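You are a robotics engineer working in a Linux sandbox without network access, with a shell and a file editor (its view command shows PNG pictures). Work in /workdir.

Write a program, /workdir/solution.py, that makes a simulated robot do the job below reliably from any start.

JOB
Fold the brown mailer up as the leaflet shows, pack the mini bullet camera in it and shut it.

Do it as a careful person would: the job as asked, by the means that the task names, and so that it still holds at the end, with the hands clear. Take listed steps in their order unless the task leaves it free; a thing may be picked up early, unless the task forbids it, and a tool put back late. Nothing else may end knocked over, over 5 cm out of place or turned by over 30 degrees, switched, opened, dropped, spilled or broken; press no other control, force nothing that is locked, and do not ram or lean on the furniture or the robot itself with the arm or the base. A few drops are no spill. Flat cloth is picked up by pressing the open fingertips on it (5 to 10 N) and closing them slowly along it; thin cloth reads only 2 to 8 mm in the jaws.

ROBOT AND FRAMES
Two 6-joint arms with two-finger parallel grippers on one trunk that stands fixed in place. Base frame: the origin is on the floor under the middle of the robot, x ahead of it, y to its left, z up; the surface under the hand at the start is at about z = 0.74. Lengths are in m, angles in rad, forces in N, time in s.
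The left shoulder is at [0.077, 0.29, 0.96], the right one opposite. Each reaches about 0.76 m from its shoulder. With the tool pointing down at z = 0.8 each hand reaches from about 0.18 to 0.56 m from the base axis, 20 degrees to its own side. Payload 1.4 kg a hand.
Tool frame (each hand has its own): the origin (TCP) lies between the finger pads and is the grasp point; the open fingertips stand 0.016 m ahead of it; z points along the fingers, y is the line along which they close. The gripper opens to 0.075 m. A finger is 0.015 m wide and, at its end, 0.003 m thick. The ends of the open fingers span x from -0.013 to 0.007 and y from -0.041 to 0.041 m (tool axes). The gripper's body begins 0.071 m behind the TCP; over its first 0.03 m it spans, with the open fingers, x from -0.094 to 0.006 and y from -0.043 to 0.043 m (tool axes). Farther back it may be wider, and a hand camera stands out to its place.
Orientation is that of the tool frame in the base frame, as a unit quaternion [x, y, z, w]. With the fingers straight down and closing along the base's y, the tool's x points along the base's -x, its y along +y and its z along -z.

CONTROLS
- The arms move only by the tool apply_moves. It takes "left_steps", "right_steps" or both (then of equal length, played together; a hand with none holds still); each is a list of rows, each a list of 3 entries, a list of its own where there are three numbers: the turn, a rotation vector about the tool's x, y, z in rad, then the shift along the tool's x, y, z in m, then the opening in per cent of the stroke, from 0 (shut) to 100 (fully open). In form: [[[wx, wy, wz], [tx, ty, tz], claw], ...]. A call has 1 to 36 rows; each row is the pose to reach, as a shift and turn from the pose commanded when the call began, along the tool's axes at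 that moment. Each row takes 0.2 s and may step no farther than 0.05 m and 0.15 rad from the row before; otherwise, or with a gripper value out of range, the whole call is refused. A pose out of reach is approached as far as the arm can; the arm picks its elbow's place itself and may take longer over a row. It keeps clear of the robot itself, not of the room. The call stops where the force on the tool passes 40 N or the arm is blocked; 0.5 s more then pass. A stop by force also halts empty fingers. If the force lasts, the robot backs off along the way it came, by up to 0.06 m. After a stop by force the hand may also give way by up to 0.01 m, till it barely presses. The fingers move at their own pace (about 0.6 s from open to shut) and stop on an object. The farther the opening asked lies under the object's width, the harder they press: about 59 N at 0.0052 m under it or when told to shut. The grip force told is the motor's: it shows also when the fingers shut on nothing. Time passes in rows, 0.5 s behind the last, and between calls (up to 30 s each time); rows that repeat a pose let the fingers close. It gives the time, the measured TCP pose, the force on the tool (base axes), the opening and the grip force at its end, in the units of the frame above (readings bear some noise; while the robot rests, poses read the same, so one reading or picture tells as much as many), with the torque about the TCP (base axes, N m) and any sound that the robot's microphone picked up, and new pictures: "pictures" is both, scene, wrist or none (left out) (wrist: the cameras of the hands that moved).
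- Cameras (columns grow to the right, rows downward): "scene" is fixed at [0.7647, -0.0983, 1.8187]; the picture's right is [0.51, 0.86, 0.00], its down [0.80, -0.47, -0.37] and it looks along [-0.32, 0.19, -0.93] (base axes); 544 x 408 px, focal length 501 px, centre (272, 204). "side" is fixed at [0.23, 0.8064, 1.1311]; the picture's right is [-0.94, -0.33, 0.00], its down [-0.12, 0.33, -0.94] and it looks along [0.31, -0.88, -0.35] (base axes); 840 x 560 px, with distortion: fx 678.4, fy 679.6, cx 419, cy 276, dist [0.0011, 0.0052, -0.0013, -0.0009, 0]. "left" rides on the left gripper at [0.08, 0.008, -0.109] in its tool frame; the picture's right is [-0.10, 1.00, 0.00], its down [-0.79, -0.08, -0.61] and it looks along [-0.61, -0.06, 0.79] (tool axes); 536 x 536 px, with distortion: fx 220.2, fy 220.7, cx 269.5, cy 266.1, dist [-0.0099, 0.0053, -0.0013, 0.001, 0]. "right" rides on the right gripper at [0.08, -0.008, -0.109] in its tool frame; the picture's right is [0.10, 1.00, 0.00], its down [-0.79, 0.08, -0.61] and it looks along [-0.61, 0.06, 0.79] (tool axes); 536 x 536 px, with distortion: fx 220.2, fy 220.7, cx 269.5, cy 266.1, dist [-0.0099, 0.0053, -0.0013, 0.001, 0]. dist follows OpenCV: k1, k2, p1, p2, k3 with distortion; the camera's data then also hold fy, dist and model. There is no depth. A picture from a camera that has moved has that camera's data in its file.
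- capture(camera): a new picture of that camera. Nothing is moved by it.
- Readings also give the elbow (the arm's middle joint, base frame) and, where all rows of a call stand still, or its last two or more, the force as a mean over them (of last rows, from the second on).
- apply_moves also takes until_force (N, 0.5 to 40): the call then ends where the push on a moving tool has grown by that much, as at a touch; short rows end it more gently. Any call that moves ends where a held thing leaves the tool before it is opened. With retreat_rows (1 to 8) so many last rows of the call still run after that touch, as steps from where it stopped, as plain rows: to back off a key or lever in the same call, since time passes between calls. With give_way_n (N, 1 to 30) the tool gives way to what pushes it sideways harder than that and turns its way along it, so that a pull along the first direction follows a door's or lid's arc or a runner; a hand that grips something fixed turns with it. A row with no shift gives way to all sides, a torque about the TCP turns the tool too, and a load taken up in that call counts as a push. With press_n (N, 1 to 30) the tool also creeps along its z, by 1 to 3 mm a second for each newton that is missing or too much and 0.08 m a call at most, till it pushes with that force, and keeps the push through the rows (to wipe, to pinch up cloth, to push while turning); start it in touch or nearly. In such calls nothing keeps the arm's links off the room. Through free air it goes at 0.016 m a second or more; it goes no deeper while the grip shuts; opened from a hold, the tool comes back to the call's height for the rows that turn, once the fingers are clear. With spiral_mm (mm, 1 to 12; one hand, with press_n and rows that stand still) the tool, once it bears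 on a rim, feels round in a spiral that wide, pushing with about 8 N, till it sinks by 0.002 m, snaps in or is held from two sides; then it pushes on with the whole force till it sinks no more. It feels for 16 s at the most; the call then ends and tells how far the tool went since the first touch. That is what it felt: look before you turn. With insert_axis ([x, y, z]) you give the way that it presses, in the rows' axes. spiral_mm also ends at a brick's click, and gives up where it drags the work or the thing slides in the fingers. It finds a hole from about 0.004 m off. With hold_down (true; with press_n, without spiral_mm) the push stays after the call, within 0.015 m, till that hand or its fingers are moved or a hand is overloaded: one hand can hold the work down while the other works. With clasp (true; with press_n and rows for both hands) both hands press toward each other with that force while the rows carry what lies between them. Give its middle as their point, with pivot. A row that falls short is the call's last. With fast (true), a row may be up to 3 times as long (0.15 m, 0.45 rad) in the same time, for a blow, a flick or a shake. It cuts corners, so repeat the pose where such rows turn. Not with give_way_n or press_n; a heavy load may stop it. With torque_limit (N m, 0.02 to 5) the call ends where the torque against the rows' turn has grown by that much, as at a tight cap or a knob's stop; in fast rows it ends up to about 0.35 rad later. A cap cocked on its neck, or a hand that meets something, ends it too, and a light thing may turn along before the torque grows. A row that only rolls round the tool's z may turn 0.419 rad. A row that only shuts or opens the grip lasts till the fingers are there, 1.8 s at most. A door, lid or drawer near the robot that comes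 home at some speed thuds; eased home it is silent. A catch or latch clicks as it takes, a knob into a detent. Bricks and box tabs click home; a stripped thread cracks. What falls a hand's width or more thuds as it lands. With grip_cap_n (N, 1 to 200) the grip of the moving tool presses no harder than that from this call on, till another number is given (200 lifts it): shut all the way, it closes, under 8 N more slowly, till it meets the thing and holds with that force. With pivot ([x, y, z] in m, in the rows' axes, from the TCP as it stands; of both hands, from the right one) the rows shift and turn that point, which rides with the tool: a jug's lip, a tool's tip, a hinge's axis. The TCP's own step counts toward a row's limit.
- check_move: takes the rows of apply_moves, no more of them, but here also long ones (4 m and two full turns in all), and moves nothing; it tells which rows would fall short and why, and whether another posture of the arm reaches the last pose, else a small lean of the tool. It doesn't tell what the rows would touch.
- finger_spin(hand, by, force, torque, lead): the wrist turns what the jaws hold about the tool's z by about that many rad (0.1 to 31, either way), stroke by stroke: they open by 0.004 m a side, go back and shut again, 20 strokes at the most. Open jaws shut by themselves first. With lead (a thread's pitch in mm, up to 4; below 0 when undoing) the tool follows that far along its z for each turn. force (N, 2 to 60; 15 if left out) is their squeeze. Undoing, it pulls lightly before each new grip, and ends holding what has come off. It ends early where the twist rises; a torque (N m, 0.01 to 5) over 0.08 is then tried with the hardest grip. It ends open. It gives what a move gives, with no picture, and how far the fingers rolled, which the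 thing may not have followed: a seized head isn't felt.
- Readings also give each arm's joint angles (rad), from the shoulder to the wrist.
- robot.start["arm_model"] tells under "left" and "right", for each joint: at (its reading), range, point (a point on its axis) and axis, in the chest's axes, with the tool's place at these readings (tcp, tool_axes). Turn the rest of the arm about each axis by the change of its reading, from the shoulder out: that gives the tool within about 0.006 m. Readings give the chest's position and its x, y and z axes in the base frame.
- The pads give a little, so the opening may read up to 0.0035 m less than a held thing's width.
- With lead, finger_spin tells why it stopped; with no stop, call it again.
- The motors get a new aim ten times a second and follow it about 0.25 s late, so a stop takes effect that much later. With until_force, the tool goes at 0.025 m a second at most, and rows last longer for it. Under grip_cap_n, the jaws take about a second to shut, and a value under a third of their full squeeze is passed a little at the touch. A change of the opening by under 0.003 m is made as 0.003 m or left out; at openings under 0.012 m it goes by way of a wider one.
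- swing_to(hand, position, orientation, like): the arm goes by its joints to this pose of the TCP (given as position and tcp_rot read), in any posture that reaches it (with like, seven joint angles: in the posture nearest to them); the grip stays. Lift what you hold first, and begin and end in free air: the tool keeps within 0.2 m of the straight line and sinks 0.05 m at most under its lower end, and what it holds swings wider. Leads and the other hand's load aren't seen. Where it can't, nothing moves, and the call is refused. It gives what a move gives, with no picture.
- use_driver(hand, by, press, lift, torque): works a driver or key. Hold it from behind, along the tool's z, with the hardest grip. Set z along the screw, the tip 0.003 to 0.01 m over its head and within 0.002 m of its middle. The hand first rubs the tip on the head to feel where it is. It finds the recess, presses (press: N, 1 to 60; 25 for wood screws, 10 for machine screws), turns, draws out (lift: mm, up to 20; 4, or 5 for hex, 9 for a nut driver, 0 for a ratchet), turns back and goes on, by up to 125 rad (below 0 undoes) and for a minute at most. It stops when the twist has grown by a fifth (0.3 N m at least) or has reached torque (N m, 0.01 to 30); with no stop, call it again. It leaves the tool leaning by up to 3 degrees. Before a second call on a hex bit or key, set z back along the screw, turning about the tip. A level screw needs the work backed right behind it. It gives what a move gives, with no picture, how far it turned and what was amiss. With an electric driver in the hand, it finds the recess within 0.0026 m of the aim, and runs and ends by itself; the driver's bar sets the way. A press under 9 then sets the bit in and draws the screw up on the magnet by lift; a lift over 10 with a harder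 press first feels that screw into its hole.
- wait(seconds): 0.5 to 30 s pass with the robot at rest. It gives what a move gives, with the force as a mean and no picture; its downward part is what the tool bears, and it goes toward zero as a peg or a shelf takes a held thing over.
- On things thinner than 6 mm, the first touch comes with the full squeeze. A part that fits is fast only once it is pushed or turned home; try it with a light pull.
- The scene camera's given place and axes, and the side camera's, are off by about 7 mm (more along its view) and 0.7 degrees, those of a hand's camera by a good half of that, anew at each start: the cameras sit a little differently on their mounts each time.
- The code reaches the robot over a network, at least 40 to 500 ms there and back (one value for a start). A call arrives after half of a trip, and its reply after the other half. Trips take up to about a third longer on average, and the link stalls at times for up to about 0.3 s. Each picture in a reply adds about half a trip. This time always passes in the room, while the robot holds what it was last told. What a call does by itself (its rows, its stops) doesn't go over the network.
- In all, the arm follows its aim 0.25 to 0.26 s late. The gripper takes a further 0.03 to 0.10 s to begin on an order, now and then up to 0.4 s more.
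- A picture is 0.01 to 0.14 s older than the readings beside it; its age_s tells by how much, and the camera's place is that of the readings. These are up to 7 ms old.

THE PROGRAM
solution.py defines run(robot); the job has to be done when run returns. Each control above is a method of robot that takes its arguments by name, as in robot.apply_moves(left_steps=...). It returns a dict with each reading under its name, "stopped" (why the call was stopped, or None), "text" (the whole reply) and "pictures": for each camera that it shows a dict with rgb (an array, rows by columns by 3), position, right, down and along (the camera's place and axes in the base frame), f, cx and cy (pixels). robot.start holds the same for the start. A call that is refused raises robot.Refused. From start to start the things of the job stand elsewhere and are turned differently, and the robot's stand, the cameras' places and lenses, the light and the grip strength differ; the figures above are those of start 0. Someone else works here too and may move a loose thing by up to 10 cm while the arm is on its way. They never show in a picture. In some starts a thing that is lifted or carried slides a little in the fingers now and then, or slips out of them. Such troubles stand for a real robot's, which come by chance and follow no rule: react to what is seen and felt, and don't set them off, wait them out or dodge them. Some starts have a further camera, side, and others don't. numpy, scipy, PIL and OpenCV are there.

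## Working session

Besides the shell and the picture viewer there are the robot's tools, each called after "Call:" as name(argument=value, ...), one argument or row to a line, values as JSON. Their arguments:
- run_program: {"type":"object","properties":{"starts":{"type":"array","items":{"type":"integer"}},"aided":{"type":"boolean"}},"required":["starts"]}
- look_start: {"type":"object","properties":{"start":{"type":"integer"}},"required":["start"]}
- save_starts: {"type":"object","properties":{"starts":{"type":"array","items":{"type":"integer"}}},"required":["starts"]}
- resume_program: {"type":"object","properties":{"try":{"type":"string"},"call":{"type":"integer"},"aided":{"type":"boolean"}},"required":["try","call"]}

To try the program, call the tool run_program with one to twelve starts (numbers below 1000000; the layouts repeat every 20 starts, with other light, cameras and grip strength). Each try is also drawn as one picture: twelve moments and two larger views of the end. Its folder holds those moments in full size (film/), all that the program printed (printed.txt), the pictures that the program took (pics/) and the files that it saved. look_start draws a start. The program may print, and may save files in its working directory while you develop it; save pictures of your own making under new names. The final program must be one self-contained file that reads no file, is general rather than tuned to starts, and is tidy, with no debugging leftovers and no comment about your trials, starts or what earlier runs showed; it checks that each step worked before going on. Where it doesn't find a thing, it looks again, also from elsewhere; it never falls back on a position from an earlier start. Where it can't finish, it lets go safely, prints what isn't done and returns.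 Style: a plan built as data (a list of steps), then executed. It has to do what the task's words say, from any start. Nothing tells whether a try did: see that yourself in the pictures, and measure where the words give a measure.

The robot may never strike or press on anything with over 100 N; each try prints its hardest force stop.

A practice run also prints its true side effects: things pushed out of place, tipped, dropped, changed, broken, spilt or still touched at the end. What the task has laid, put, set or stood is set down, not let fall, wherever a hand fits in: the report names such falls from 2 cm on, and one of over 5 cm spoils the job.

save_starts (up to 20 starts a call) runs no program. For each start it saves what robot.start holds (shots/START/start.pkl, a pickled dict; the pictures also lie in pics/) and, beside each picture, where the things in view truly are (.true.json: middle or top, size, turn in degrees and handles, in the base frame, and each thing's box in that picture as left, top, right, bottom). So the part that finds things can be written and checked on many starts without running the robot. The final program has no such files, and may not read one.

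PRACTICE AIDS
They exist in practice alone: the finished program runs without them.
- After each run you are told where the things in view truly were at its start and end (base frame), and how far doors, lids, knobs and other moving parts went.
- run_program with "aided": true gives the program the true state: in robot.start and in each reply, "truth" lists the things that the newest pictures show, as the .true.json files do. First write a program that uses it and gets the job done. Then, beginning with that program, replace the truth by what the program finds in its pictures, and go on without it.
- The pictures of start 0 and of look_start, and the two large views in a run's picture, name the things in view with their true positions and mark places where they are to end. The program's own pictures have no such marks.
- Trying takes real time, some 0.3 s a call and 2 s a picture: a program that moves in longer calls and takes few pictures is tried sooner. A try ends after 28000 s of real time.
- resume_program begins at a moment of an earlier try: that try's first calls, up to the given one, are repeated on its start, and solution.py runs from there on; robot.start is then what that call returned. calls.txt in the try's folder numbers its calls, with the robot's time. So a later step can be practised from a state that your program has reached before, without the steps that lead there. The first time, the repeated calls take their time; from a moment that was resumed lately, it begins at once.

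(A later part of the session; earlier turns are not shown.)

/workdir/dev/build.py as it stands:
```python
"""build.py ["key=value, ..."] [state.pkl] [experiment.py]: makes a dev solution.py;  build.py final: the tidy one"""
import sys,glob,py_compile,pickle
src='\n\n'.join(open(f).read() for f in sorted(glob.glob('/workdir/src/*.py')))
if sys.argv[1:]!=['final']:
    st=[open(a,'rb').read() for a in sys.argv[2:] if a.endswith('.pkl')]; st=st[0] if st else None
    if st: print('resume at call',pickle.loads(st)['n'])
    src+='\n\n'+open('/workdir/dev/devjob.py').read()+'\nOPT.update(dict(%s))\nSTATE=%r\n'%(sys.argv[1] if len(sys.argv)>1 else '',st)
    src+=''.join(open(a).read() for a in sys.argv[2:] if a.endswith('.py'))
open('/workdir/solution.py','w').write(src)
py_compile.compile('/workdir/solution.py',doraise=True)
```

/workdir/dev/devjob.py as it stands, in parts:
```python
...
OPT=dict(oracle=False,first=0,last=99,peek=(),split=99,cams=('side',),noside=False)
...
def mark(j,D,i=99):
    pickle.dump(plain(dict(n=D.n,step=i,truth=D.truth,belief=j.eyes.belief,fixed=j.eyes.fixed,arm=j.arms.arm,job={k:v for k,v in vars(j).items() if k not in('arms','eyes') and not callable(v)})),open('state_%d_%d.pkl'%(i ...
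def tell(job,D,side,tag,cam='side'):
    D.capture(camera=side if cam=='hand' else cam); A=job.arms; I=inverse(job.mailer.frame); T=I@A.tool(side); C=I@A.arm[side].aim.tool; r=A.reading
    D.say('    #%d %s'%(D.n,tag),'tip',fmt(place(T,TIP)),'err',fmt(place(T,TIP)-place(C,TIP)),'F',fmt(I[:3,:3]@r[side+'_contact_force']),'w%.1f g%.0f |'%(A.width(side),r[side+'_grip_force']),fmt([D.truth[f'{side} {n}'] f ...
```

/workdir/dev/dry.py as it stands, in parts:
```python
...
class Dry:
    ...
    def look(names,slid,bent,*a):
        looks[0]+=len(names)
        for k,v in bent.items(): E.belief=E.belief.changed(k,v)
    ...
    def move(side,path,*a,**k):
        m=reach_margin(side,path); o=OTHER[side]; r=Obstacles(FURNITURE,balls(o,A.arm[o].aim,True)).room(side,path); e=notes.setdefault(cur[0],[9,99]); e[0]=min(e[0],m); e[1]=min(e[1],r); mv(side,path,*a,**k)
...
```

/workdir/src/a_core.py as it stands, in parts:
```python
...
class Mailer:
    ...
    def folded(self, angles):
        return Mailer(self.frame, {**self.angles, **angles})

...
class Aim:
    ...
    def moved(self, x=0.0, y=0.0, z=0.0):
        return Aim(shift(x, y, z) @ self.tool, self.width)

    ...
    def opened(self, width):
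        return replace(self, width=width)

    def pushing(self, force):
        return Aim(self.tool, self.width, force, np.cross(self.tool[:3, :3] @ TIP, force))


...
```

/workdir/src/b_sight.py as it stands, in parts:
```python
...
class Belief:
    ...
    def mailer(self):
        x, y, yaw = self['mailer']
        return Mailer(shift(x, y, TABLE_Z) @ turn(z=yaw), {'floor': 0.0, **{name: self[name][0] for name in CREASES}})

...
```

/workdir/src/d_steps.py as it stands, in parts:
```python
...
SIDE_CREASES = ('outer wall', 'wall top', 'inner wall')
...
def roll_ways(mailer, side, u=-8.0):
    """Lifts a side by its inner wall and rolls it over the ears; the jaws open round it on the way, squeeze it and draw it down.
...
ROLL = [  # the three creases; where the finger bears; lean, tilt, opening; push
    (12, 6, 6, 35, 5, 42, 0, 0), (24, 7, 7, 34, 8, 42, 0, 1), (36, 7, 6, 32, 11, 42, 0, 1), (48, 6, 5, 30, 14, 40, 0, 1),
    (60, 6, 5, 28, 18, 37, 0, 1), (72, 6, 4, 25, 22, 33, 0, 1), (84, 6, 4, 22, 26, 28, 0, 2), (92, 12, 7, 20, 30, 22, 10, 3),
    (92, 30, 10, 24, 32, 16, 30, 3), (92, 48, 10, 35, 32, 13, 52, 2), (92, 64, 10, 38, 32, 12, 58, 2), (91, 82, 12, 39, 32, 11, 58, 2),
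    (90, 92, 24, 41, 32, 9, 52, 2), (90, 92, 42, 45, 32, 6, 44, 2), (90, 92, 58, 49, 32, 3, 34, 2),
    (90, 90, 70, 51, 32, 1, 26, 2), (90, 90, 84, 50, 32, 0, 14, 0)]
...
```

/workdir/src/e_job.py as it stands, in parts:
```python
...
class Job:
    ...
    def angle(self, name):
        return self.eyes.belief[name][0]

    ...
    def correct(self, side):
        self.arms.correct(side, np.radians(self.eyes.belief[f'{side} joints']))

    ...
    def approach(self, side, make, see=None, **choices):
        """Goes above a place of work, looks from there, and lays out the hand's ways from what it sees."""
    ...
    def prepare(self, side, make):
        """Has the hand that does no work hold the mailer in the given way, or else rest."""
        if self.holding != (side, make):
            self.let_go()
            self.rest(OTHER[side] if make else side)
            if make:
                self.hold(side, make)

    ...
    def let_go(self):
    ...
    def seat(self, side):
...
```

```bash
cd /workdir && python3 dev/brief.py 074
```

```text
== 074_start21
S0#0 {I0 item 369 -233 108 true 376 -235 761 -69}
S1#10 {I1 item 370 -236 108 true 376 -235 761 -69} {I2 item 417 -417 0 true 424 -417 761 -180}
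S2#23 [L3  @338 140 -38] [L4 lbe=29]
S3#43 [L6 lbe=50 @358 74 42]
S4#58 [L8 bw=31 lbe=70 @347 32 0] [L10 bw=67 lbe=26 llw=-2 @424 20 -7]
S5#90 [L12 fw=6 bw=60 @419 19 -7] [L14 fw=11] <stop #138 force> {RECOVER #138 the left arm was stopped: stopped in row 17 (left hand): the force on the tool passed its limit a} [L16 fw=16 @452 8 -9]
S6#147 [L20 fw=81]
S7#185 [L24 fw=71 lfe=82]
S8#213 [L26 bw=52 lbe=78 ERR l-3]
S9#225 [L30 fw=74 rfe=83 ERR rfe+4]
S10#255 [L32 bw=55 rbe=89]
S11#270 [L33  ERR lbe+3] [L34 fw=81]
S12#283 [L36 bw=84 l=-2 rbe=84 ERR rbe+5] [L37 rlw=-2 ERR rbe+4] [L38 low=10 lwt=5 liw=4 @443 -2 -11] [L39 lfe=84 lbe=85 low=65 lwt=41 liw=72 rbe=86 ERR lbe-4 lwt-5 liw+5] [L40 lfe=82 lbe=81 low=51 lwt=38 liw=67 ERR low+12 lwt-11 liw+9] [L41 lfe=86 lbe=86 low=73 lwt=41 liw=73 @438 -5 -7 ERR lfe-3 lbe-6 lwt-8 liw+7 rbe-4] [L42 lfe=82 lbe=82 low=51 lwt=38 liw=69 ERR low+21 lwt-15 liw+11 rbe-4] [L43 lfe=86 lbe=86 low=73 lwt=40 liw=73 ERR lbe-6 lwt-7 liw+6 rbe-4] [L44 lfe=82 lbe=82 low=51 lwt=38 liw=70 ERR low+20 lwt-13 liw+9 rbe-4] [L45 lfe=86 lbe=87 low=74 lwt=40 liw=74 rbe=89 ERR lfe-3 lbe-6 lwt+4 liw-6 rbe-6] [L46 lfe=82 lbe=82 low=51 lwt=38 liw=70 ERR low+20 lwt-4 rbe-6] [L47 lfe=86 lbe=87 low=75 lwt=40 liw=73 ERR lfe-5 lbe-6 lwt-9 liw+8 rbe-6] {END ['roll the left side over its ears']}
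== 074_start23
S0#0 {I0 item 524 -119 92 true 518 -121 761 93}
S1#13 {I1 item 527 -122 92 true 518 -121 761 93} {I2 item 423 -414 0 true 424 -405 761 1}
S2#26 [L3  @380 175 28] [L4 lbe=29]
S3#46 [L6 lbe=49 @354 82 42]
S4#61 [L8 bw=31 lbe=71 @334 35 0] [L10 bw=68 lbe=26 llw=-2 @412 24 -7]
S5#93 [L12 fw=10 bw=62] [L14 fw=17]
S6#131 [L18 fw=81 ERR rbe+13]
S7#170 [L22 fw=70 lfe=84 ERR lfe+3]
S8#199 [L24 bw=52 lbe=86]
S9#214 [L27  ERR lbe+4] [L28 rfe=84 ERR lbe+4]
S10#245 [L29  ERR lbe+5] [L30 rbe=87 ERR lbe+4]
S11#259 [L31  ERR lbe+4] [L32 fw=81 ERR lbe+3]
S12#272 [L34 bw=84 rbe=84 ERR rbe+3] [L36 low=12 lwt=6 liw=6 ERR low-3 rbe+3] <stop #299 left-tool> [L37 low=59 lwt=42 liw=68 rbe=87 @410 18 -5] [L38 low=51 liw=66] [L39 low=67 liw=68 rbe=89 ERR lwt+11 liw-13 rbe-3] [L40 low=52 liw=67 ERR low+17 lwt+9 liw-12 rbe-4] [L41 bw=86 low=64 liw=69 rbe=90 @404 14 -1 ERR lwt+20 liw-22 rbe-5] [L42 low=52 liw=67 ERR low+11 lwt+20 liw-22 rbe-5] [L43 lfe=90 lbe=90 low=90 lwt=71 liw=108 ERR lfe-3 lbe-4 liw+7 rbe-6]
S13#358 [L44 rbe=87 ERR lfe-3 lbe-3 liw+9] <click click> [L45 fw=88 lwt=84 liw=95 ERR lfe-5 lbe-5 liw+10]
S14#378 [L46  ERR lfe-4 lbe-4 lwt-8 liw+15] [L47  @405 8 0 ERR lfe-4 lbe-4 lwt-8 liw+14] [L48  ERR lfe-4 lbe-4 lwt-3 liw+10] [L49 row=10 rwt=5 riw=4 z743 ERR lfe-4 lbe-5 lwt-4 liw+11] <stop #404 left-tool> <click click> {RECOVER #406 the right arm was stopped: ["right hand out of reach, approached as far as the arm can: row 16 (r} <stop #407 force> [L50 lwt=82 liw=97 rfe=90 rbe=90 row=90 rwt=82 riw=98 @367 13 -2 ERR lfe-8 lbe-8 lwt-4 liw+10 rfe-9 rbe-3 rwt-77 riw-26]
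S15#421 {RECOVER #421 the left arm cannot get there')} [L51  ERR l+3 lbe-9 lwt-6 liw+10 rbe-5 rwt-79 riw-23]
S14#425
S15#425 {RECOVER #425 the left arm cannot get there')} [L52  ERR l+3 lbe-10 lwt-7 liw+10 rbe-6 rwt-81 riw-21]
S14#429
S15#429 {RECOVER #429 the left arm cannot get there')} [L53  ERR l+4 lbe-10 lwt-8 liw+10 rbe-7 rwt-82 riw-19]
S14#433
S15#433 {END ['click the right tabs into their slots']}
== 074_start27
S0#0 {I0 item 472 -103 100 true 467 -106 761 98}
S1#11 {I1 item 475 -103 96 true 467 -106 761 98} {I2 item 420 -411 0 true 421 -405 761 1}
S2#25 [L3  @422 157 32] [L4 lbe=28]
S3#44 [L6 lbe=48 @360 79 43]
S4#59 [L8 bw=31 lbe=71 @337 36 1] [L10 bw=67 lbe=21 llw=-4 @422 19 -2]
S5#92 [L12 fw=6 bw=60 @416 17 -2] <stop #121 force> {RECOVER #121 the left arm was stopped: stopped in row 36 (left hand): the force on the tool passed its limit a} [L14 fw=9 ERR fw-3] [L16 fw=14 @421 17 -3] <stop #158 blocked> {RECOVER #158 the left arm was stopped: stopped in row 17 (left hand): the arm was blocked (hand on something o} [L18 fw=18 @486 -3 -7]
S6#167 {RECOVER #167 the left arm cannot get there')}
S5#171
S6#171 {RECOVER #171 the left arm cannot get there')}
S5#175
S6#175 {RECOVER #175 the left arm cannot get there')}
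S5#179
S6#179 {RECOVER #179 the left arm cannot get there')}
S5#183
S6#183 {END ['raise the front wall']}
== 074_start29
S0#0 {I0 item 516 -250 64 true 512 -253 761 73}
S1#10 {I1 item 519 -248 76 true 512 -253 761 73} {I2 item 417 -420 0 true 412 -420 761 0}
S2#22 [L3  @405 43 27] <stop #36 left-tool> [L4 lbe=9 @411 31 26] <stop #53 blocked> {RECOVER #53 the left arm was stopped: stopped in row 4 (left hand): the arm was blocked (hand on something out} [L6  @415 23 24] {RECOVER #62 the left arm cannot get there')} {RECOVER #66 the left arm cannot get there')} {RECOVER #70 the left arm cannot get there')} {RECOVER #74 the left arm cannot get there')} {RECOVER #78 the left arm cannot get there')} {RECOVER #82 the left arm cannot get there')} {END ['lift the left back ear']}
```

```bash
cd /workdir && cat dev/calls.py dev/show.py dev/h.py | head -60; grep -n "" runs/074_start21/dev.txt | sed -n '50,62p' | cut -c1-200; python3 dev/calls.py 074s21 296 316
```

```text
"""calls.py run first last: the readings of these calls, in the mailer's frame as last believed"""
exec(open('/workdir/dev/p.py').read())
L=load(sys.argv[1]); a,z=int(sys.argv[2]),int(sys.argv[3])
for c in L['calls']:
    if a<=c['n']<=z and c['k']!='capture':
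        b=unplain([l for l in L['looks'] if l['n']<c['n']][-1]['after']); I=inverse(b.mailer.frame); o=c['o']
        h='left' if 'left_steps' in c['a'] or c['a'].get('hand')=='left' else 'right'; T=I@chain(h,b.arm_joints(h,o))[0]; w=o[h+'_width']*1e3
        print('#%d'%c['n'],h[0],c['k'][:2],'rows',len(c['a'].get(h+'_steps',[])),'tips',fmt(place(T,TIP+(0,w/2,0)),1),'/',fmt(place(T,TIP-(0,w/2,0)),1),'w%.1f g%.0f'%(w,o[h+'_grip_force']),'F',fmt(I[:3,:3]@o[h+'_contact_force']),o['stopped'] or '')
"""show.py run look... : the pictures of these looks with the fitted edges"""
exec(open('/workdir/dev/p.py').read())
L=load(sys.argv[1]); O=[]
for i in sys.argv[2:]:
    b=unplain(L['looks'][int(i)]['after'])
    for v in views_of(L,int(i)): im=draw(v,b,380); cv2.putText(im,'L%s %s'%(i,v.name),(3,12),0,.4,(0,255,255)); O.append(im)
sheet(O,4)
"""Harness: loads src/*.py and the dev wrapper into one namespace."""
import os; os.environ['OMP_NUM_THREADS']=os.environ['OPENBLAS_NUM_THREADS']='1'
import sys,copy,pickle,glob,time,json,numpy as np
for _f in sorted(glob.glob('/workdir/src/*.py'))+['/workdir/dev/devjob.py']: exec(compile(open(_f).read(),_f,'exec'),globals())
LAY=[(401,100,10),(338,140,-38),(272,145,-11),(380,175,27),(336,168,12),(297,50,-5),(384,150,22),(422,157,32),(282,57,-18),(405,43,27),(301,111,16),(365,201,10),(325,133,-12),(249,291,-17),(415,76,-34),(379,108,-35),(341,141,-12),(399,140,35),(321,131,30),(349,166,5)]
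def mailer_at(x,y,yaw,ang={}): return Mailer(shift(x,y,TABLE_Z)@turn(z=yaw)).folded(ang)
def flat(w): return [g for v in w.values() for g in v]
def rank(side,make,around,n=3,**ch):
    R=[]
    for v in product(*ch.values()):
        p=flat(make(**dict(zip(ch,v)))); m,r=reach_margin(side,p),around.room(side,p); R.append((round(float(min(m/.15,r/15)),1),round(float(m),2),round(r),v))
    return sorted(R,key=lambda r:-r[0])[:n]
BOX={'front wall':88,'back wall':90,**{f'{h} {n}':90 for h in SIDES for n in('front ear','back ear','outer wall','wall top','inner wall')}}
def obst(m,other=None): return Obstacles(FURNITURE+m.blocks(),*([balls(*other,True)] if other else []))
def nearest(side,path,m,other=None,skip=()):
    R=[]
    for i,g in enumerate(path):
        B=balls(side,g)
        for n,(F,lo,hi) in zip(['table','stand']+list(PANELS),FURNITURE+m.blocks()):
            if n in skip: continue
            p=place(inverse(F),B[:,:3]); d=np.linalg.norm(p-np.clip(p,lo,hi),axis=1)-B[:,3]; R.append((round(d.min()),i,int(d.argmin()),n))
        if other:
            C=balls(*other,True); d=np.linalg.norm(B[:,None,:3]-C[:,:3],axis=2)-B[:,3:]-C[:,3]-10; R.append((round(d.min()),i,tuple(map(int,np.unravel_index(d.argmin(),d.shape))),'arm'))
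    return sorted(R,key=lambda r:r[0])[0]
50:S12 #283 roll the left side over its ears
51:  L35 #291 ssr q0.93 0s |  @453 7 -8 | d -10 0 0  
52:  L36 #298 ssl q0.97 0s | bw=84 l=-2 rbe=84 @448 4 -11 | d -10 1 0 rbe+5 
53:  L37 #302 ssl q0.95 0s | rlw=-2 @448 4 -11 | d -10 1 0 rbe+4 
54:  L38 #309 ssl q0.92 1s | low=10 lwt=5 liw=4 @443 -2 -11 | d -10 1 0  
55:  L39 #319 sslr q0.96 2s | lfe=84 lbe=85 low=65 lwt=41 liw=72 rbe=86 @439 -4 -8 | d -10 0 -0 lbe-4 lwt-5 liw+5 
56:  L40 #324 ssl q0.93 1s | lfe=82 lbe=81 low=51 lwt=38 liw=67 @439 -4 -8 | d -10 0 -0 low+12 lwt-11 liw+9 
57:  L41 #336 sslr q0.95 2s | lfe=86 lbe=86 low=73 lwt=41 liw=73 @438 -5 -7 | d -10 0 -0 lfe-3 lbe-6 lwt-8 liw+7 rbe-4 
58:  L42 #341 ssl q0.83 1s | lfe=82 lbe=82 low=51 lwt=38 liw=69 @438 -5 -7 | d -10 1 -0 low+21 lwt-15 liw+11 rbe-4 
59:  L43 #353 sslr q0.95 2s | lfe=86 lbe=86 low=73 lwt=40 liw=73 @438 -5 -7 | d -11 0 0 lbe-6 lwt-7 liw+6 rbe-4 
60:  L44 #357 ssl q0.84 1s | lfe=82 lbe=82 low=51 lwt=38 liw=70 @438 -5 -7 | d -11 1 0 low+20 lwt-13 liw+9 rbe-4 
61:  L45 #369 sslr q0.95 2s | lfe=86 lbe=87 low=74 lwt=40 liw=74 rbe=89 @437 -5 -6 | d -11 0 0 lfe-3 lbe-6 lwt+4 liw-6 rbe-6 
62:  L46 #373 ssl q0.84 1s | lfe=82 lbe=82 low=51 lwt=38 liw=70 @437 -5 -6 | d -11 0 0 low+20 lwt-4 rbe-6 
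#299 l ap rows 8 tips -8.9 244.6 47.0 / -10.4 224.6 65.1 w27.0 g0 F -6 -3 2 
#303 l ap rows 1 tips -8.0 235.5 55.7 / -8.0 235.5 55.7 w0.0 g0 F -3 -2 0 
#304 r ap rows 4 tips 28.4 -98.9 21.7 / 28.6 -101.2 21.4 w2.3 g52 F 1 2 2 
#305 l ap rows 7 tips -8.0 194.8 14.6 / -8.0 194.8 14.6 w0.0 g0 F 3 3 -1 
#306 r ap rows 5 tips 22.2 -100.4 18.4 / 22.5 -103.1 18.5 w2.7 g52 F 0 -2 12 
#310 l ap rows 35 tips -3.2 94.6 15.5 / -3.2 68.4 16.0 w26.2 g1 F -3 -1 3 
#311 l ap rows 27 tips -3.5 91.2 14.0 / -3.3 82.1 14.1 w9.1 g17 F -2 0 6 
#312 l ap rows 27 tips -5.0 91.9 12.0 / -4.8 82.8 12.1 w9.1 g17 F -3 0 6 
#313 l ap rows 27 tips -6.0 92.1 11.1 / -5.7 83.0 11.2 w9.1 g17 F -4 0 6 
#314 l ap rows 3 tips -6.1 103.1 11.7 / -5.2 69.3 12.3 w33.8 g0 F 0 0 0 
#315 l ap rows 5 tips -43.1 105.8 69.0 / -42.9 72.0 69.0 w33.8 g0 F 1 0 -0 
```

```bash
cd /workdir
cat > dev/y3.py <<'E'
def experiment(job,D):
    side='left'; arms=job.arms; other='right'
    job.prepare('right', upright_ways)
    names=[f'{side} {n}' for n in SIDE_CREASES]
    ways=job.approach(side, partial(roll_ways, side=side))
    rest={n:job.angle(n) for n in names}
    arms.move(other, job.held['tip'], pace=10); arms.move(side, ways['reach'], pace=15); arms.move(other, job.held['level'], pace=10)
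    job.look(dict(zip(names,(11,6,6))),hands=[side]); job.correct(side); ways=roll_ways(job.mailer.folded(rest), side)
    job.ways=ways
    arms.move(side, ways['sweep'][:6], pace=10, grip=200); tell(job,D,side,'k6'); mark(job,D)
    for i,g in enumerate(ways['sweep'][6:]):
        arms.move(side,[g],pace=10); tell(job,D,side,'k%d'%(i+7))
    mark(job,D)
    high=ways['squeeze'][0]; low=ways['draw'][-1]
    for w in (22,18,15,12,9): arms.move(side,[high.opened(w)]*2,pace=10); tell(job,D,side,'w%d'%w)
    arms.move(side,[low.opened(9).pushing(np.array([0,0,-10]))]*2,pace=10); tell(job,D,side,'draw')
    arms.move(side,[high.opened(6)]*2,pace=10); tell(job,D,side,'w6')
    arms.move(side,[low.opened(6).pushing(np.array([0,0,-24]))]*2,pace=10); tell(job,D,side,'draw')
    arms.move(side,[low.opened(34)],rest=2); tell(job,D,side,'open')
    arms.move(side,ways['leave']); tell(job,D,side,'left')
    job.holding=None; job.back_off=lambda:0
E
python3 dev/build.py "oracle=True,first=99" runs/074_start23/state_12_272.pkl dev/y3.py
```

```text
resume at call 272
```

Call:
resume_program(
  try="074_start23",
  call=272,
  aided=true,
)

```text
start 23: the program ran to its end; ended at 517 s after 66 calls; force stops 1, the hardest at 68 N; side effects: mailer right back ear is still touched; mailer left side is still touched; mailer left inner is still touched; picture: runs/075_start23/film.png
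truly, at the start (base frame, m): brown mailer middle [0.38, 0.175, 0.741], turned -62.0 degrees; mini bullet camera middle [0.518, -0.121, 0.761], turned 93.0 degrees; brown mailer inside top [0.383, 0.177, 0.743], turned -62.0 degrees; brown mailer left outer wall middle [0.323, 0.284, 0.741], turned to -0.0 degrees (shut 90.0, open 0.0); brown mailer left front ear middle [0.255, 0.238, 0.741], turned to -0.0 degrees (shut 90.0, open 0.0); brown mailer left wall top middle [0.308, 0.312, 0.741], turned to 0.0 degrees (shut 90.0, open 0.0); brown mailer front wall middle [0.306, 0.137, 0.741], turned to 0.0 degrees (shut 90.0, open 0.0); brown mailer left back ear middle [0.4, 0.313, 0.741], turned to 0.0 degrees (shut 90.0, open 0.0); brown mailer left inner wall middle [0.294, 0.34, 0.741], turned to 0.0 degrees (shut 90.0, open 0.0); brown mailer back wall middle [0.454, 0.213, 0.741], turned to -0.0 degrees (shut 90.0, open 0.0); brown mailer left lid wing middle [0.478, 0.343, 0.741], turned to 0.0 degrees (shut 90.0, open 0.0); brown mailer right front ear middle [0.36, 0.036, 0.741], turned to -0.0 degrees (shut 90.0, open 0.0); brown mailer right outer wall middle [0.436, 0.066, 0.741], turned to -0.0 degrees (shut 90.0, open 0.0); brown mailer lid middle [0.526, 0.251, 0.741], turned to -0.0 degrees (shut 90.0, open 0.0); brown mailer right back ear middle [0.505, 0.112, 0.741], turned to 0.0 degrees (shut 90.0, open 0.0); brown mailer right wall top middle [0.451, 0.038, 0.741], turned to 0.0 degrees (shut 90.0, open 0.0)
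truly, at the end (base frame, m): brown mailer middle [0.413, 0.02, 0.741], turned -98.0 degrees; mini bullet camera middle [0.424, -0.405, 0.761], turned 1.0 degrees; brown mailer inside top [0.417, 0.02, 0.743], turned -98.0 degrees; brown mailer left front ear middle [0.392, 0.115, 0.772], turned to 89.3 degrees (shut 90.0, open 0.0); brown mailer right back ear middle [0.432, -0.076, 0.771], turned to 83.0 degrees (shut 90.0, open 0.0); brown mailer left outer wall middle [0.427, 0.113, 0.771], turned to 89.3 degrees (shut 90.0, open 0.0); brown mailer left inner wall middle [0.425, 0.102, 0.774], turned to 103.2 degrees (shut 90.0, open 0.0); brown mailer left wall top middle [0.426, 0.11, 0.801], turned to 67.6 degrees (shut 90.0, open 0.0); brown mailer right front ear middle [0.365, -0.066, 0.772], turned to 83.3 degrees (shut 90.0, open 0.0); brown mailer right outer wall middle [0.395, -0.101, 0.742], turned to 0.7 degrees (shut 90.0, open 0.0); brown mailer left back ear middle [0.459, 0.105, 0.771], turned to 89.4 degrees (shut 90.0, open 0.0); brown mailer right wall top middle [0.391, -0.133, 0.742], turned to 0.0 degrees (shut 90.0, open 0.0); brown mailer right lid wing middle [0.462, -0.091, 0.852], turned to 0.1 degrees (shut 90.0, open 0.0); brown mailer front wall middle [0.356, 0.029, 0.77], turned to 82.0 degrees (shut 90.0, open 0.0); brown mailer right inner wall middle [0.386, -0.164, 0.743], turned to -0.0 degrees (shut 90.0, open 0.0); brown mailer back wall middle [0.469, 0.012, 0.771], turned to 84.8 degrees (shut 90.0, open 0.0)
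truly, parts that move: brown mailer left outer wall turns from 90 (shut) to 0 (open) degrees: -0 at the start, -2 to 91.2 on the way, 89.3 at the end; brown mailer left front ear turns from 90 (shut) to 0 (open) degrees: -0 at the start, -8.6 to 154.6 on the way, 89.3 at the end; brown mailer left wall top turns from 90 (shut) to 0 (open) degrees: 0 at the start, -0.1 to 79.7 on the way, 67.6 at the end; brown mailer front wall turns from 90 (shut) to 0 (open) degrees: 0 at the start, 0 to 139.1 on the way, 82 at the end; brown mailer left back ear turns from 90 (shut) to 0 (open) degrees: 0 at the start, 0 to 153.5 on the way, 89.4 at the end; brown mailer left inner wall turns from 90 (shut) to 0 (open) degrees: 0 at the start, -0.1 to 111.3 on the way, 103.2 at the end; brown mailer back wall turns from 90 (shut) to 0 (open) degrees: -0 at the start, -0 to 128.9 on the way, 84.8 at the end; brown mailer left lid wing turns from 90 (shut) to 0 (open) degrees: 0 at the start, -15 to 0.1 on the way, -1.5 at the end
exception at step -1
```

```bash
cd /workdir && cut -c1-190 runs/075*/dev.txt
```

```text
  L0 #279 ssr q0.96 0s | fw=81 bw=54 lfe=84 lbe=86 rfe=84 rbe=87 @413 22 -7 | d -3 -3 -0  
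  L1 #286 ssl q0.97 1s | bw=85 rbe=84 @414 23 -7 | d -3 -4 -1 rbe+3 
  L2 #291 ssl q0.98 0s |  @414 23 -7 | d -3 -3 -1  
  L3 #298 ssl q0.98 1s | low=11 lwt=6 liw=5 @413 19 -8 | d -3 -4 -1 liw+3 rbe+3 
    #300 k6 tip -7 97 90 err 1 -5 2 F 2 2 1 w0.0 g0 | 85.8 6.1 5.1 lfe=88 lbe=89 low=86 @413 19 -8
MARK 300
    #302 k7 tip -9 87 87 err -1 -5 2 F 2 1 1 w10.3 g0 | 90.5 15.3 11.6 lfe=91 lbe=91 low=90 lwt=15 liw=12 @413 19 -8
    #304 k8 tip -9 88 83 err -4 -3 -0 F 2 1 2 w30.2 g0 | 91.0 25.9 12.5 lfe=94 lbe=97 lwt=26 @412 17 -7
    #306 k9 tip -9 88 78 err -5 4 -3 F -4 2 2 w52.1 g0 | 91.2 40.4 12.8 lfe=95 lbe=101 lwt=40 @411 16 -7
    #308 k10 tip -9 84 68 err -4 6 -3 F -1 3 4 w58.1 g0 | 91.2 61.6 12.3 lwt=62 @411 16 -7
    #310 k11 tip -10 83 56 err -5 8 -2 F -1 1 3 w58.1 g0 | 91.1 72.7 26.0 lwt=73 liw=26 @411 16 -7
    #312 k12 tip -6 75 44 err 0 2 2 F 0 -1 4 w52.1 g0 | 89.8 79.7 36.8 lbe=90 lwt=80 liw=37 @411 16 -7
    #314 k13 tip -6 78 30 err 0 5 1 F -1 1 2 w44.2 g0 | 88.1 79.7 61.2 lfe=89 low=88 liw=61 @411 16 -7
    #316 k14 tip -6 79 19 err 2 3 1 F -2 1 2 w33.6 g1 | 88.5 79.4 76.2 liw=76 @411 16 -7
    #318 k15 tip -6 83 14 err 2 3 2 F 0 -1 2 w25.9 g0 | 88.9 79.5 86.4 liw=86 @411 16 -7
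MARK 318
    #320 w22 tip -6 84 15 err 2 -3 1 F 2 -3 -2 w21.8 g1 | 88.9 79.4 88.4 liw=88 @411 16 -7
    #322 w18 tip -6 84 15 err 2 -2 1 F 2 -1 0 w18.5 g4 | 89.2 76.3 93.6 lwt=76 liw=94 @411 16 -7
   stop #323: stopped in row 1 (left hand): the held thing left the tool; the commanded pose is now the measured o
    #326 w15 tip -6 87 15 err 2 0 1 F 0 0 -3 w13.7 g1 | 89.6 69.9 105.6 lwt=70 liw=106 @411 16 -6
    #328 w12 tip -6 87 15 err 2 0 1 F -1 0 -2 w10.8 g2 | 90.2 68.9 109.7 low=90 liw=110 @411 16 -6
    #330 w9 tip -6 87 15 err 2 0 1 F 0 0 -2 w8.6 g58 | 90.0 68.8 111.2  @410 16 -6
    #332 draw tip -9 87 13 err -1 0 3 F -1 1 14 w8.4 g57 | 90.0 68.8 111.3 liw=111 @410 16 -7
    #334 w6 tip -6 87 15 err 2 0 1 F 1 -2 -1 w8.9 g23 | 90.0 68.8 111.3  @410 16 -7
    #336 draw tip -16 89 5 err -8 3 -5 F 1 0 25 w8.9 g23 | 90.0 69.6 110.4  @410 16 -7
   stop #337: stopped in row 2 (left hand): the force on the tool passed its limit at 68 N (the readings are from 
Traceback (most recent call last):
  File "solution.py", line 1815, in run
    if 'experiment' in globals(): experiment(job,D)
                                  ~~~~~~~~~~^^^^^^^
  File "solution.py", line 1845, in experiment
    arms.move(side,[low.opened(34)],rest=2); tell(job,D,side,'open')
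    ~~~~~~~~~^^^^^^^^^^^^^^^^^^^^^^^^^^^^^^
  File "solution.py", line 1784, in move2
    move(side,path,*a,**k)
    ~~~~^^^^^^^^^^^^^^^^^^
  File "solution.py", line 412, in move
    raise Trouble(f'the {side} arm was stopped: {stop or [l for l in self.reading["text"].splitlines() if "reach" in l]}')
<run_path>.Trouble: the left arm was stopped: stopped in row 2 (left hand): the force on the tool passed its limit at 68 N (the readings are from after the stop); the commanded pose is now t
```

```bash
cd /workdir && python3 dev/calls.py 074s23 298 306 | cut -c1-150; echo; python3 dev/calls.py 074s23 346 374| cut -c1-150; echo;  python3 dev/calls.py 074s23 403 412| cut -c1-150; grep heard runs/074_start23/dev.txt; grep -h -B1 -A1 heard runs/073*/dev.txt | cut -c1-150
```

```text
#298 l ap rows 34 tips -5.1 95.0 14.3 / -5.1 68.6 14.6 w26.4 g0 F -1 -1 3 
#299 l ap rows 27 tips -3.7 91.1 15.6 / -3.6 79.3 15.7 w11.8 g3 F 0 0 -0 stopped in row 5 (left hand): the held thing left the tool; the commanded pos
#300 r ap rows 5 tips 21.1 -94.7 29.5 / 21.3 -96.8 29.5 w2.2 g57 F -1 -2 15 
#301 l ap rows 23 tips -5.1 90.9 14.2 / -4.9 81.8 14.3 w9.1 g19 F -2 0 6 
#302 l ap rows 27 tips -6.0 89.8 14.3 / -5.8 80.7 14.5 w9.1 g19 F -2 0 8 
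#303 l ap rows 27 tips -6.4 89.5 14.3 / -6.3 80.4 14.4 w9.1 g19 F -1 1 8 
#304 l ap rows 3 tips -6.7 101.4 12.9 / -6.6 67.3 13.4 w34.1 g0 F 0 0 1 
#305 l ap rows 5 tips -45.3 104.4 70.8 / -45.3 70.3 70.7 w34.1 g0 F 1 0 -0 

#347 l ap rows 1 tips -10.1 159.1 78.3 / -23.2 131.6 99.4 w37.0 g0 F -3 -1 1 
#348 l ap rows 7 tips -9.4 110.4 44.8 / -22.4 85.0 65.6 w35.3 g3 F -2 1 2 
#349 l ap rows 17 tips -11.4 101.7 8.9 / -11.4 75.8 8.6 w25.9 g0 F -1 1 -0 
#350 l ap rows 27 tips -10.6 93.9 10.7 / -10.6 85.5 10.7 w8.4 g39 F -4 0 7 
#351 l ap rows 27 tips -10.6 94.2 6.2 / -10.5 85.1 6.2 w9.1 g15 F -1 0 4 
#352 l ap rows 27 tips -12.7 93.3 6.0 / -12.6 84.2 6.0 w9.1 g15 F -2 1 2 
#353 l ap rows 3 tips -13.0 115.3 7.5 / -12.5 81.6 5.9 w33.8 g0 F -2 1 2 
#354 l ap rows 5 tips -44.4 103.8 70.8 / -44.3 69.7 70.9 w34.1 g0 F 2 -1 -2 
#359 l ap rows 9 tips -43.7 337.6 162.2 / -42.7 262.8 162.6 w74.9 g0 F -3 0 -0 
#360 r ap rows 9 tips -6.1 -69.5 81.5 / -7.3 -99.5 81.5 w30.0 g0 F 2 1 -1 
#361 r ap rows 10 tips -35.0 -283.2 164.7 / -32.7 -358.1 165.4 w74.9 g0 F 0 -1 -1 
#362 r sw rows 0 tips -34.2 -282.2 168.0 / -32.4 -357.0 168.1 w74.9 g0 F 4 0 2 
#363 l ap rows 17 tips -2.0 87.1 91.7 / -2.0 87.1 91.7 w0.0 g44 F 0 0 2 
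#367 l ap rows 1 tips -3.7 87.5 90.4 / -3.7 87.5 90.4 w0.0 g44 F -3 2 -0 
#368 l ap rows 2 tips -1.8 86.8 70.9 / -1.8 86.8 70.9 w0.0 g44 F 1 0 0 
#369 l ap rows 2 tips -1.2 86.3 69.8 / -1.2 86.3 69.8 w0.0 g44 F -2 2 1 
#370 l ap rows 4 tips 0.6 85.1 61.2 / 0.6 85.1 61.2 w0.0 g44 F -1 1 5 
#371 l ap rows 3 tips -0.9 84.4 60.3 / -0.9 84.4 60.3 w0.0 g44 F 2 -2 8 
#372 l ap rows 6 tips -5.0 87.1 56.1 / -5.0 87.1 56.1 w0.0 g44 F 2 -1 19 
#373 l ap rows 4 tips -7.6 89.1 50.9 / -7.6 89.1 50.9 w0.0 g44 F 2 0 24 
#374 l ap rows 12 tips -5.8 87.7 110.2 / -5.8 87.7 110.2 w0.0 g44 F 0 1 -1 

#403 r ap rows 35 tips -6.8 -66.8 17.8 / -6.5 -92.2 17.3 w25.4 g10 F -3 -1 7 
#404 r ap rows 27 tips -3.5 -76.7 19.3 / -3.7 -94.9 19.1 w18.2 g0 F -1 0 0 stopped in row 3 (right hand): the held thing left the tool; the commanded 
#405 l ap rows 4 tips -14.8 98.2 25.8 / -14.8 89.6 25.7 w8.6 g57 F -4 1 14 
#406 r ap rows 25 tips -16.5 -81.1 4.1 / -16.5 -90.2 4.0 w9.1 g16 F 0 2 22 
#407 r ap rows 2 tips -4.7 -73.8 8.9 / -5.0 -99.7 8.7 w25.9 g0 F 0 -1 2 stopped in row 1 (right hand): the force on the tool passed its limit at 51 N 
#408 l ap rows 4 tips -15.0 96.5 25.7 / -15.1 87.9 25.7 w8.6 g57 F 2 -1 8 
#409 r ap rows 4 tips -24.2 -72.6 26.5 / -24.2 -101.6 26.1 w29.0 g0 F 4 1 -1 
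#410 r ap rows 4 tips -40.3 -74.0 54.0 / -40.0 -103.0 54.0 w29.0 g0 F 4 1 -1 
#411 r ap rows 10 tips -29.5 -280.7 163.4 / -26.7 -355.6 164.4 w74.9 g0 F -3 -1 -1 
#412 r sw rows 0 tips -30.9 -279.2 167.4 / -28.5 -354.1 167.6 w74.9 g0 F 3 1 1 
   heard #373: heard: click, click
   heard #406: heard: click, click
   stop #361: stopped in row 2 (left hand): the held thing left the tool; the commanded pose is now the measured o
   heard #365: heard: click, click
  L4 #371 sslr q0.96 2s | lfe=90 lbe=90 low=90 lwt=79 liw=100 @418 0 -1 | d 7 -5 -0 lfe-5 lbe-4 liw+7 riw+3 
--
   stop #474: stopped in row 6 (right hand): the held thing left the tool; the commanded pose is now the measured 
   heard #476: heard: click, click
  L20 #482 sslr q0.96 2s | fw=89 bw=89 rfe=90 rbe=90 row=90 rwt=82 riw=98 @420 25 -2 | d 7 -4 -0 lfe-4 lbe-4 rfe-3 rbe-3 rwt+6 
```

```bash
cd /workdir && cat > dev/y4.py <<'E'
ROLL[8:13]=[(92, 30, 10, 20, 32, 16, 30, 3), (92, 48, 10, 20, 32, 13, 44, 3), (92, 64, 10, 20, 32, 12, 50, 4), (91, 82, 12, 20, 32, 11, 54, 4),(90,94,18,20,32,10,54,5),(90,92,30,34,32,8,50,2)]
def experiment(job,D):
    side='left'; arms=job.arms; other='right'
    names=[f'{side} {n}' for n in SIDE_CREASES]
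    ways=roll_ways(job.mailer.folded(dict.fromkeys(names,0)), side)
    for i,g in enumerate(ways['sweep'][6:]):
        arms.move(side,[g],pace=10); tell(job,D,side,'k%d'%(i+7))
    mark(job,D)
    high=ways['squeeze'][0]; low=ways['draw'][-1]
    for w in (18,13,0): arms.move(side,[low.moved(z=2).opened(w)]*2,pace=10); tell(job,D,side,'w%d'%w)
    arms.move(side,[low.moved(z=2).opened(34)],rest=2); tell(job,D,side,'open')
    arms.move(side,ways['leave']); tell(job,D,side,'left')
    job.look({'back wall': 87, **dict(zip(names, (90, 72, 106)))})
    job.let_go(); tell(job,D,side,'let go'); mark(job,D)
    job.prepare('right',None)
    OPT['peek']=(-1,); job.seat(side); OPT['peek']=()
E
python3 dev/build.py "oracle=True,first=99" runs/075_start23/state_99_300.pkl dev/y4.py
```

```text
resume at call 300
```

Call:
resume_program(
  try="075_start23",
  call=300,
  aided=true,
)

```text
start 23: the program ran to its end; ended at 559 s after 72 calls; force stops 0; side effects: none; picture: runs/076_start23/film.png
truly, at the start (base frame, m): brown mailer middle [0.38, 0.175, 0.741], turned -62.0 degrees; mini bullet camera middle [0.518, -0.121, 0.761], turned 93.0 degrees; brown mailer inside top [0.383, 0.177, 0.743], turned -62.0 degrees; brown mailer left outer wall middle [0.323, 0.284, 0.741], turned to -0.0 degrees (shut 90.0, open 0.0); brown mailer left front ear middle [0.255, 0.238, 0.741], turned to -0.0 degrees (shut 90.0, open 0.0); brown mailer left wall top middle [0.308, 0.312, 0.741], turned to 0.0 degrees (shut 90.0, open 0.0); brown mailer front wall middle [0.306, 0.137, 0.741], turned to 0.0 degrees (shut 90.0, open 0.0); brown mailer left back ear middle [0.4, 0.313, 0.741], turned to 0.0 degrees (shut 90.0, open 0.0); brown mailer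 left inner wall middle [0.294, 0.34, 0.741], turned to 0.0 degrees (shut 90.0, open 0.0); brown mailer back wall middle [0.454, 0.213, 0.741], turned to -0.0 degrees (shut 90.0, open 0.0); brown mailer left lid wing middle [0.478, 0.343, 0.741], turned to 0.0 degrees (shut 90.0, open 0.0); brown mailer right front ear middle [0.36, 0.036, 0.741], turned to -0.0 degrees (shut 90.0, open 0.0); brown mailer right outer wall middle [0.436, 0.066, 0.741], turned to -0.0 degrees (shut 90.0, open 0.0); brown mailer lid middle [0.526, 0.251, 0.741], turned to -0.0 degrees (shut 90.0, open 0.0); brown mailer right back ear middle [0.505, 0.112, 0.741], turned to 0.0 degrees (shut 90.0, open 0.0); brown mailer right wall top middle [0.451, 0.038, 0.741], turned to 0.0 degrees (shut 90.0, open 0.0)
truly, at the end (base frame, m): brown mailer middle [0.413, 0.017, 0.741], turned -98.0 degrees; mini bullet camera middle [0.424, -0.405, 0.761], turned 1.0 degrees; brown mailer inside top [0.417, 0.016, 0.743], turned -98.0 degrees; brown mailer left wall top middle [0.43, 0.144, 0.79], turned to 46.8 degrees (shut 90.0, open 0.0); brown mailer right inner wall middle [0.389, -0.168, 0.743], turned to -0.0 degrees (shut 90.0, open 0.0); brown mailer left inner wall middle [0.427, 0.117, 0.802], turned to 64.6 degrees (shut 90.0, open 0.0); brown mailer right wall top middle [0.393, -0.137, 0.742], turned to 0.0 degrees (shut 90.0, open 0.0); brown mailer left front ear middle [0.391, 0.113, 0.772], turned to 84.1 degrees (shut 90.0, open 0.0); brown mailer left outer wall middle [0.428, 0.127, 0.764], turned to 51.5 degrees (shut 90.0, open 0.0); brown mailer right lid wing middle [0.497, -0.099, 0.844], turned to 0.1 degrees (shut 90.0, open 0.0); brown mailer right outer wall middle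 [0.397, -0.105, 0.742], turned to 0.6 degrees (shut 90.0, open 0.0); brown mailer left lid wing middle [0.525, 0.106, 0.843], turned to -1.5 degrees (shut 90.0, open 0.0); brown mailer right front ear middle [0.366, -0.071, 0.772], turned to 83.3 degrees (shut 90.0, open 0.0); brown mailer right back ear middle [0.444, -0.08, 0.776], turned to 84.8 degrees (shut 90.0, open 0.0); brown mailer left back ear middle [0.468, 0.102, 0.776], turned to 86.0 degrees (shut 90.0, open 0.0); brown mailer front wall middle [0.355, 0.024, 0.77], turned to 81.0 degrees (shut 90.0, open 0.0)
truly, parts that move: brown mailer left outer wall turns from 90 (shut) to 0 (open) degrees: -0 at the start, -0 to 91 on the way, 51.5 at the end; brown mailer left front ear turns from 90 (shut) to 0 (open) degrees: -0 at the start, -0 to 94 on the way, 84.1 at the end; brown mailer left wall top turns from 90 (shut) to 0 (open) degrees: 0 at the start, 0 to 83.4 on the way, 46.8 at the end; brown mailer front wall turns from 90 (shut) to 0 (open) degrees: 0 at the start, 0 to 82.6 on the way, 81 at the end; brown mailer left back ear turns from 90 (shut) to 0 (open) degrees: 0 at the start, 0 to 110.4 on the way, 86 at the end; brown mailer left inner wall turns from 90 (shut) to 0 (open) degrees: 0 at the start, 0 to 111.9 on the way, 64.6 at the end; brown mailer back wall turns from 90 (shut) to 0 (open) degrees: -0 at the start, -0 to 85.2 on the way, 67.2 at the end; brown mailer left lid wing turns from 90 (shut) to 0 (open) degrees: 0 at the start, -1.5 to 0 on the way, -1.5 at the end
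left []
```

```bash
cd /workdir && cut -c1-170 runs/076*/dev.txt
```

```text
    #302 k7 tip -8 88 86 err -1 -4 2 F 3 2 2 w10.3 g0 | 90.5 13.9 10.6 fw=81 bw=84 lfe=91 lbe=91 low=90 lwt=14 liw=11 rfe=83 rbe=83 @413 19 -8
    #304 k8 tip -9 89 82 err -3 -4 2 F 2 3 2 w30.2 g0 | 91.0 25.3 12.2 lfe=94 lbe=98 lwt=25 liw=12 @412 17 -7
    #306 k9 tip -9 88 75 err -3 -5 1 F -3 1 4 w44.4 g0 | 91.0 42.8 12.5 lwt=43 rbe=84 @411 16 -7
    #308 k10 tip -9 88 67 err -3 -3 -1 F 0 0 4 w50.4 g0 | 90.4 60.1 12.5 lfe=92 lbe=90 lwt=60 @411 16 -7
    #310 k11 tip -9 91 58 err -4 -1 -1 F 1 1 6 w54.5 g0 | 88.3 77.4 15.6 lfe=90 low=88 lwt=77 liw=16 @411 16 -7
    #312 k12 tip -9 95 49 err -4 2 -3 F 0 -2 5 w54.5 g1 | 87.2 82.5 36.7 lwt=82 liw=37 @411 16 -7
    #314 k13 tip -7 81 43 err -1 1 1 F -2 0 2 w51.6 g0 | 87.3 82.7 39.6 liw=40 @411 16 -7
    #316 k14 tip -6 78 32 err 1 5 3 F -1 0 3 w43.7 g1 | 88.0 82.8 56.2 liw=56 @411 16 -7
    #318 k15 tip -5 80 20 err 2 4 2 F -1 -1 2 w33.8 g0 | 88.5 82.9 72.2 liw=72 @411 16 -7
    #320 k16 tip -6 82 14 err 2 3 2 F 0 0 2 w25.9 g1 | 88.9 83.4 82.1 fw=82 liw=82 @411 16 -7
MARK 320
    #322 w18 tip -5 84 14 err 3 -2 3 F 2 0 0 w19.0 g5 | 89.6 77.0 91.9 lwt=77 liw=92 @411 16 -7
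   stop #323: stopped in row 1 (left hand): the held thing left the tool; the commanded pose is now the measured o
    #326 w13 tip -6 87 14 err 2 0 2 F -2 1 2 w11.3 g2 | 89.9 69.4 108.6 low=90 lwt=69 liw=109 @411 17 -7
    #328 w0 tip -6 87 14 err 2 0 2 F -2 2 3 w8.6 g45 | 90.3 68.1 111.9 liw=112 @411 17 -7
    #330 open tip -6 85 14 err 2 -2 2 F -2 1 2 w33.6 g1 | 88.8 67.2 96.8 lwt=67 liw=97 @411 17 -7
    #332 left tip -45 87 68 err 0 0 -1 F 2 -1 -1 w33.6 g0 | 56.9 48.5 64.9 lfe=84 lbe=86 low=57 lwt=48 liw=65 @411 16 -7
  L0 #336 sslr q0.96 2s |  @411 16 -7 | d -3 -4 -1 liw+3 
    #339 let go tip -84 290 165 err 0 1 1 F -2 0 0 w74.9 g0 | 56.8 48.5 64.6 bw=68 @410 18 -7
MARK 339
  L1 #345 ssl q0.98 1s | low=51 @410 18 -7 | d -2 -5 -0  
    #347 l tip -2 87 93 err -2 2 0 F 3 -2 -1 w0 g42 |  @410 18 -7
    #349 l tip -3 88 72 err -3 3 0 F 2 0 2 w0 g41 |  @410 18 -7
    #351 l tip -5 87 67 err -5 2 -5 F -1 1 -0 w0 g42 |  @410 18 -7
    #353 l tip 2 83 64 err 2 -2 7 F -1 1 4 w0 g42 | lbe=90 low=53 @415 16 -8
    #355 l tip 0 82 64 err 0 -3 2 F 1 0 5 w0 g41 |  @414 17 -8
    #357 l tip -5 78 58 err -5 -7 -3 F 1 -1 17 w0 g41 | lbe=104 low=59 lwt=46 liw=68 @413 17 -8
    #359 l tip -7 79 56 err -7 -6 -6 F 4 -3 22 w0 g41 | lbe=106 @413 17 -8
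    #361 l tip -9 77 52 err -9 -8 -9 F 4 -2 26 w0 g42 | lbe=110 low=61 @413 17 -8
    #363 l tip -9 86 110 err -1 0 -1 F 0 0 -0 w0 g42 | lbe=86 low=52 liw=65 @413 17 -8
  L2 #367 sslr q0.97 1s |  @413 17 -8 | d -2 -6 -0 lwt-25 liw+23 
END []
```

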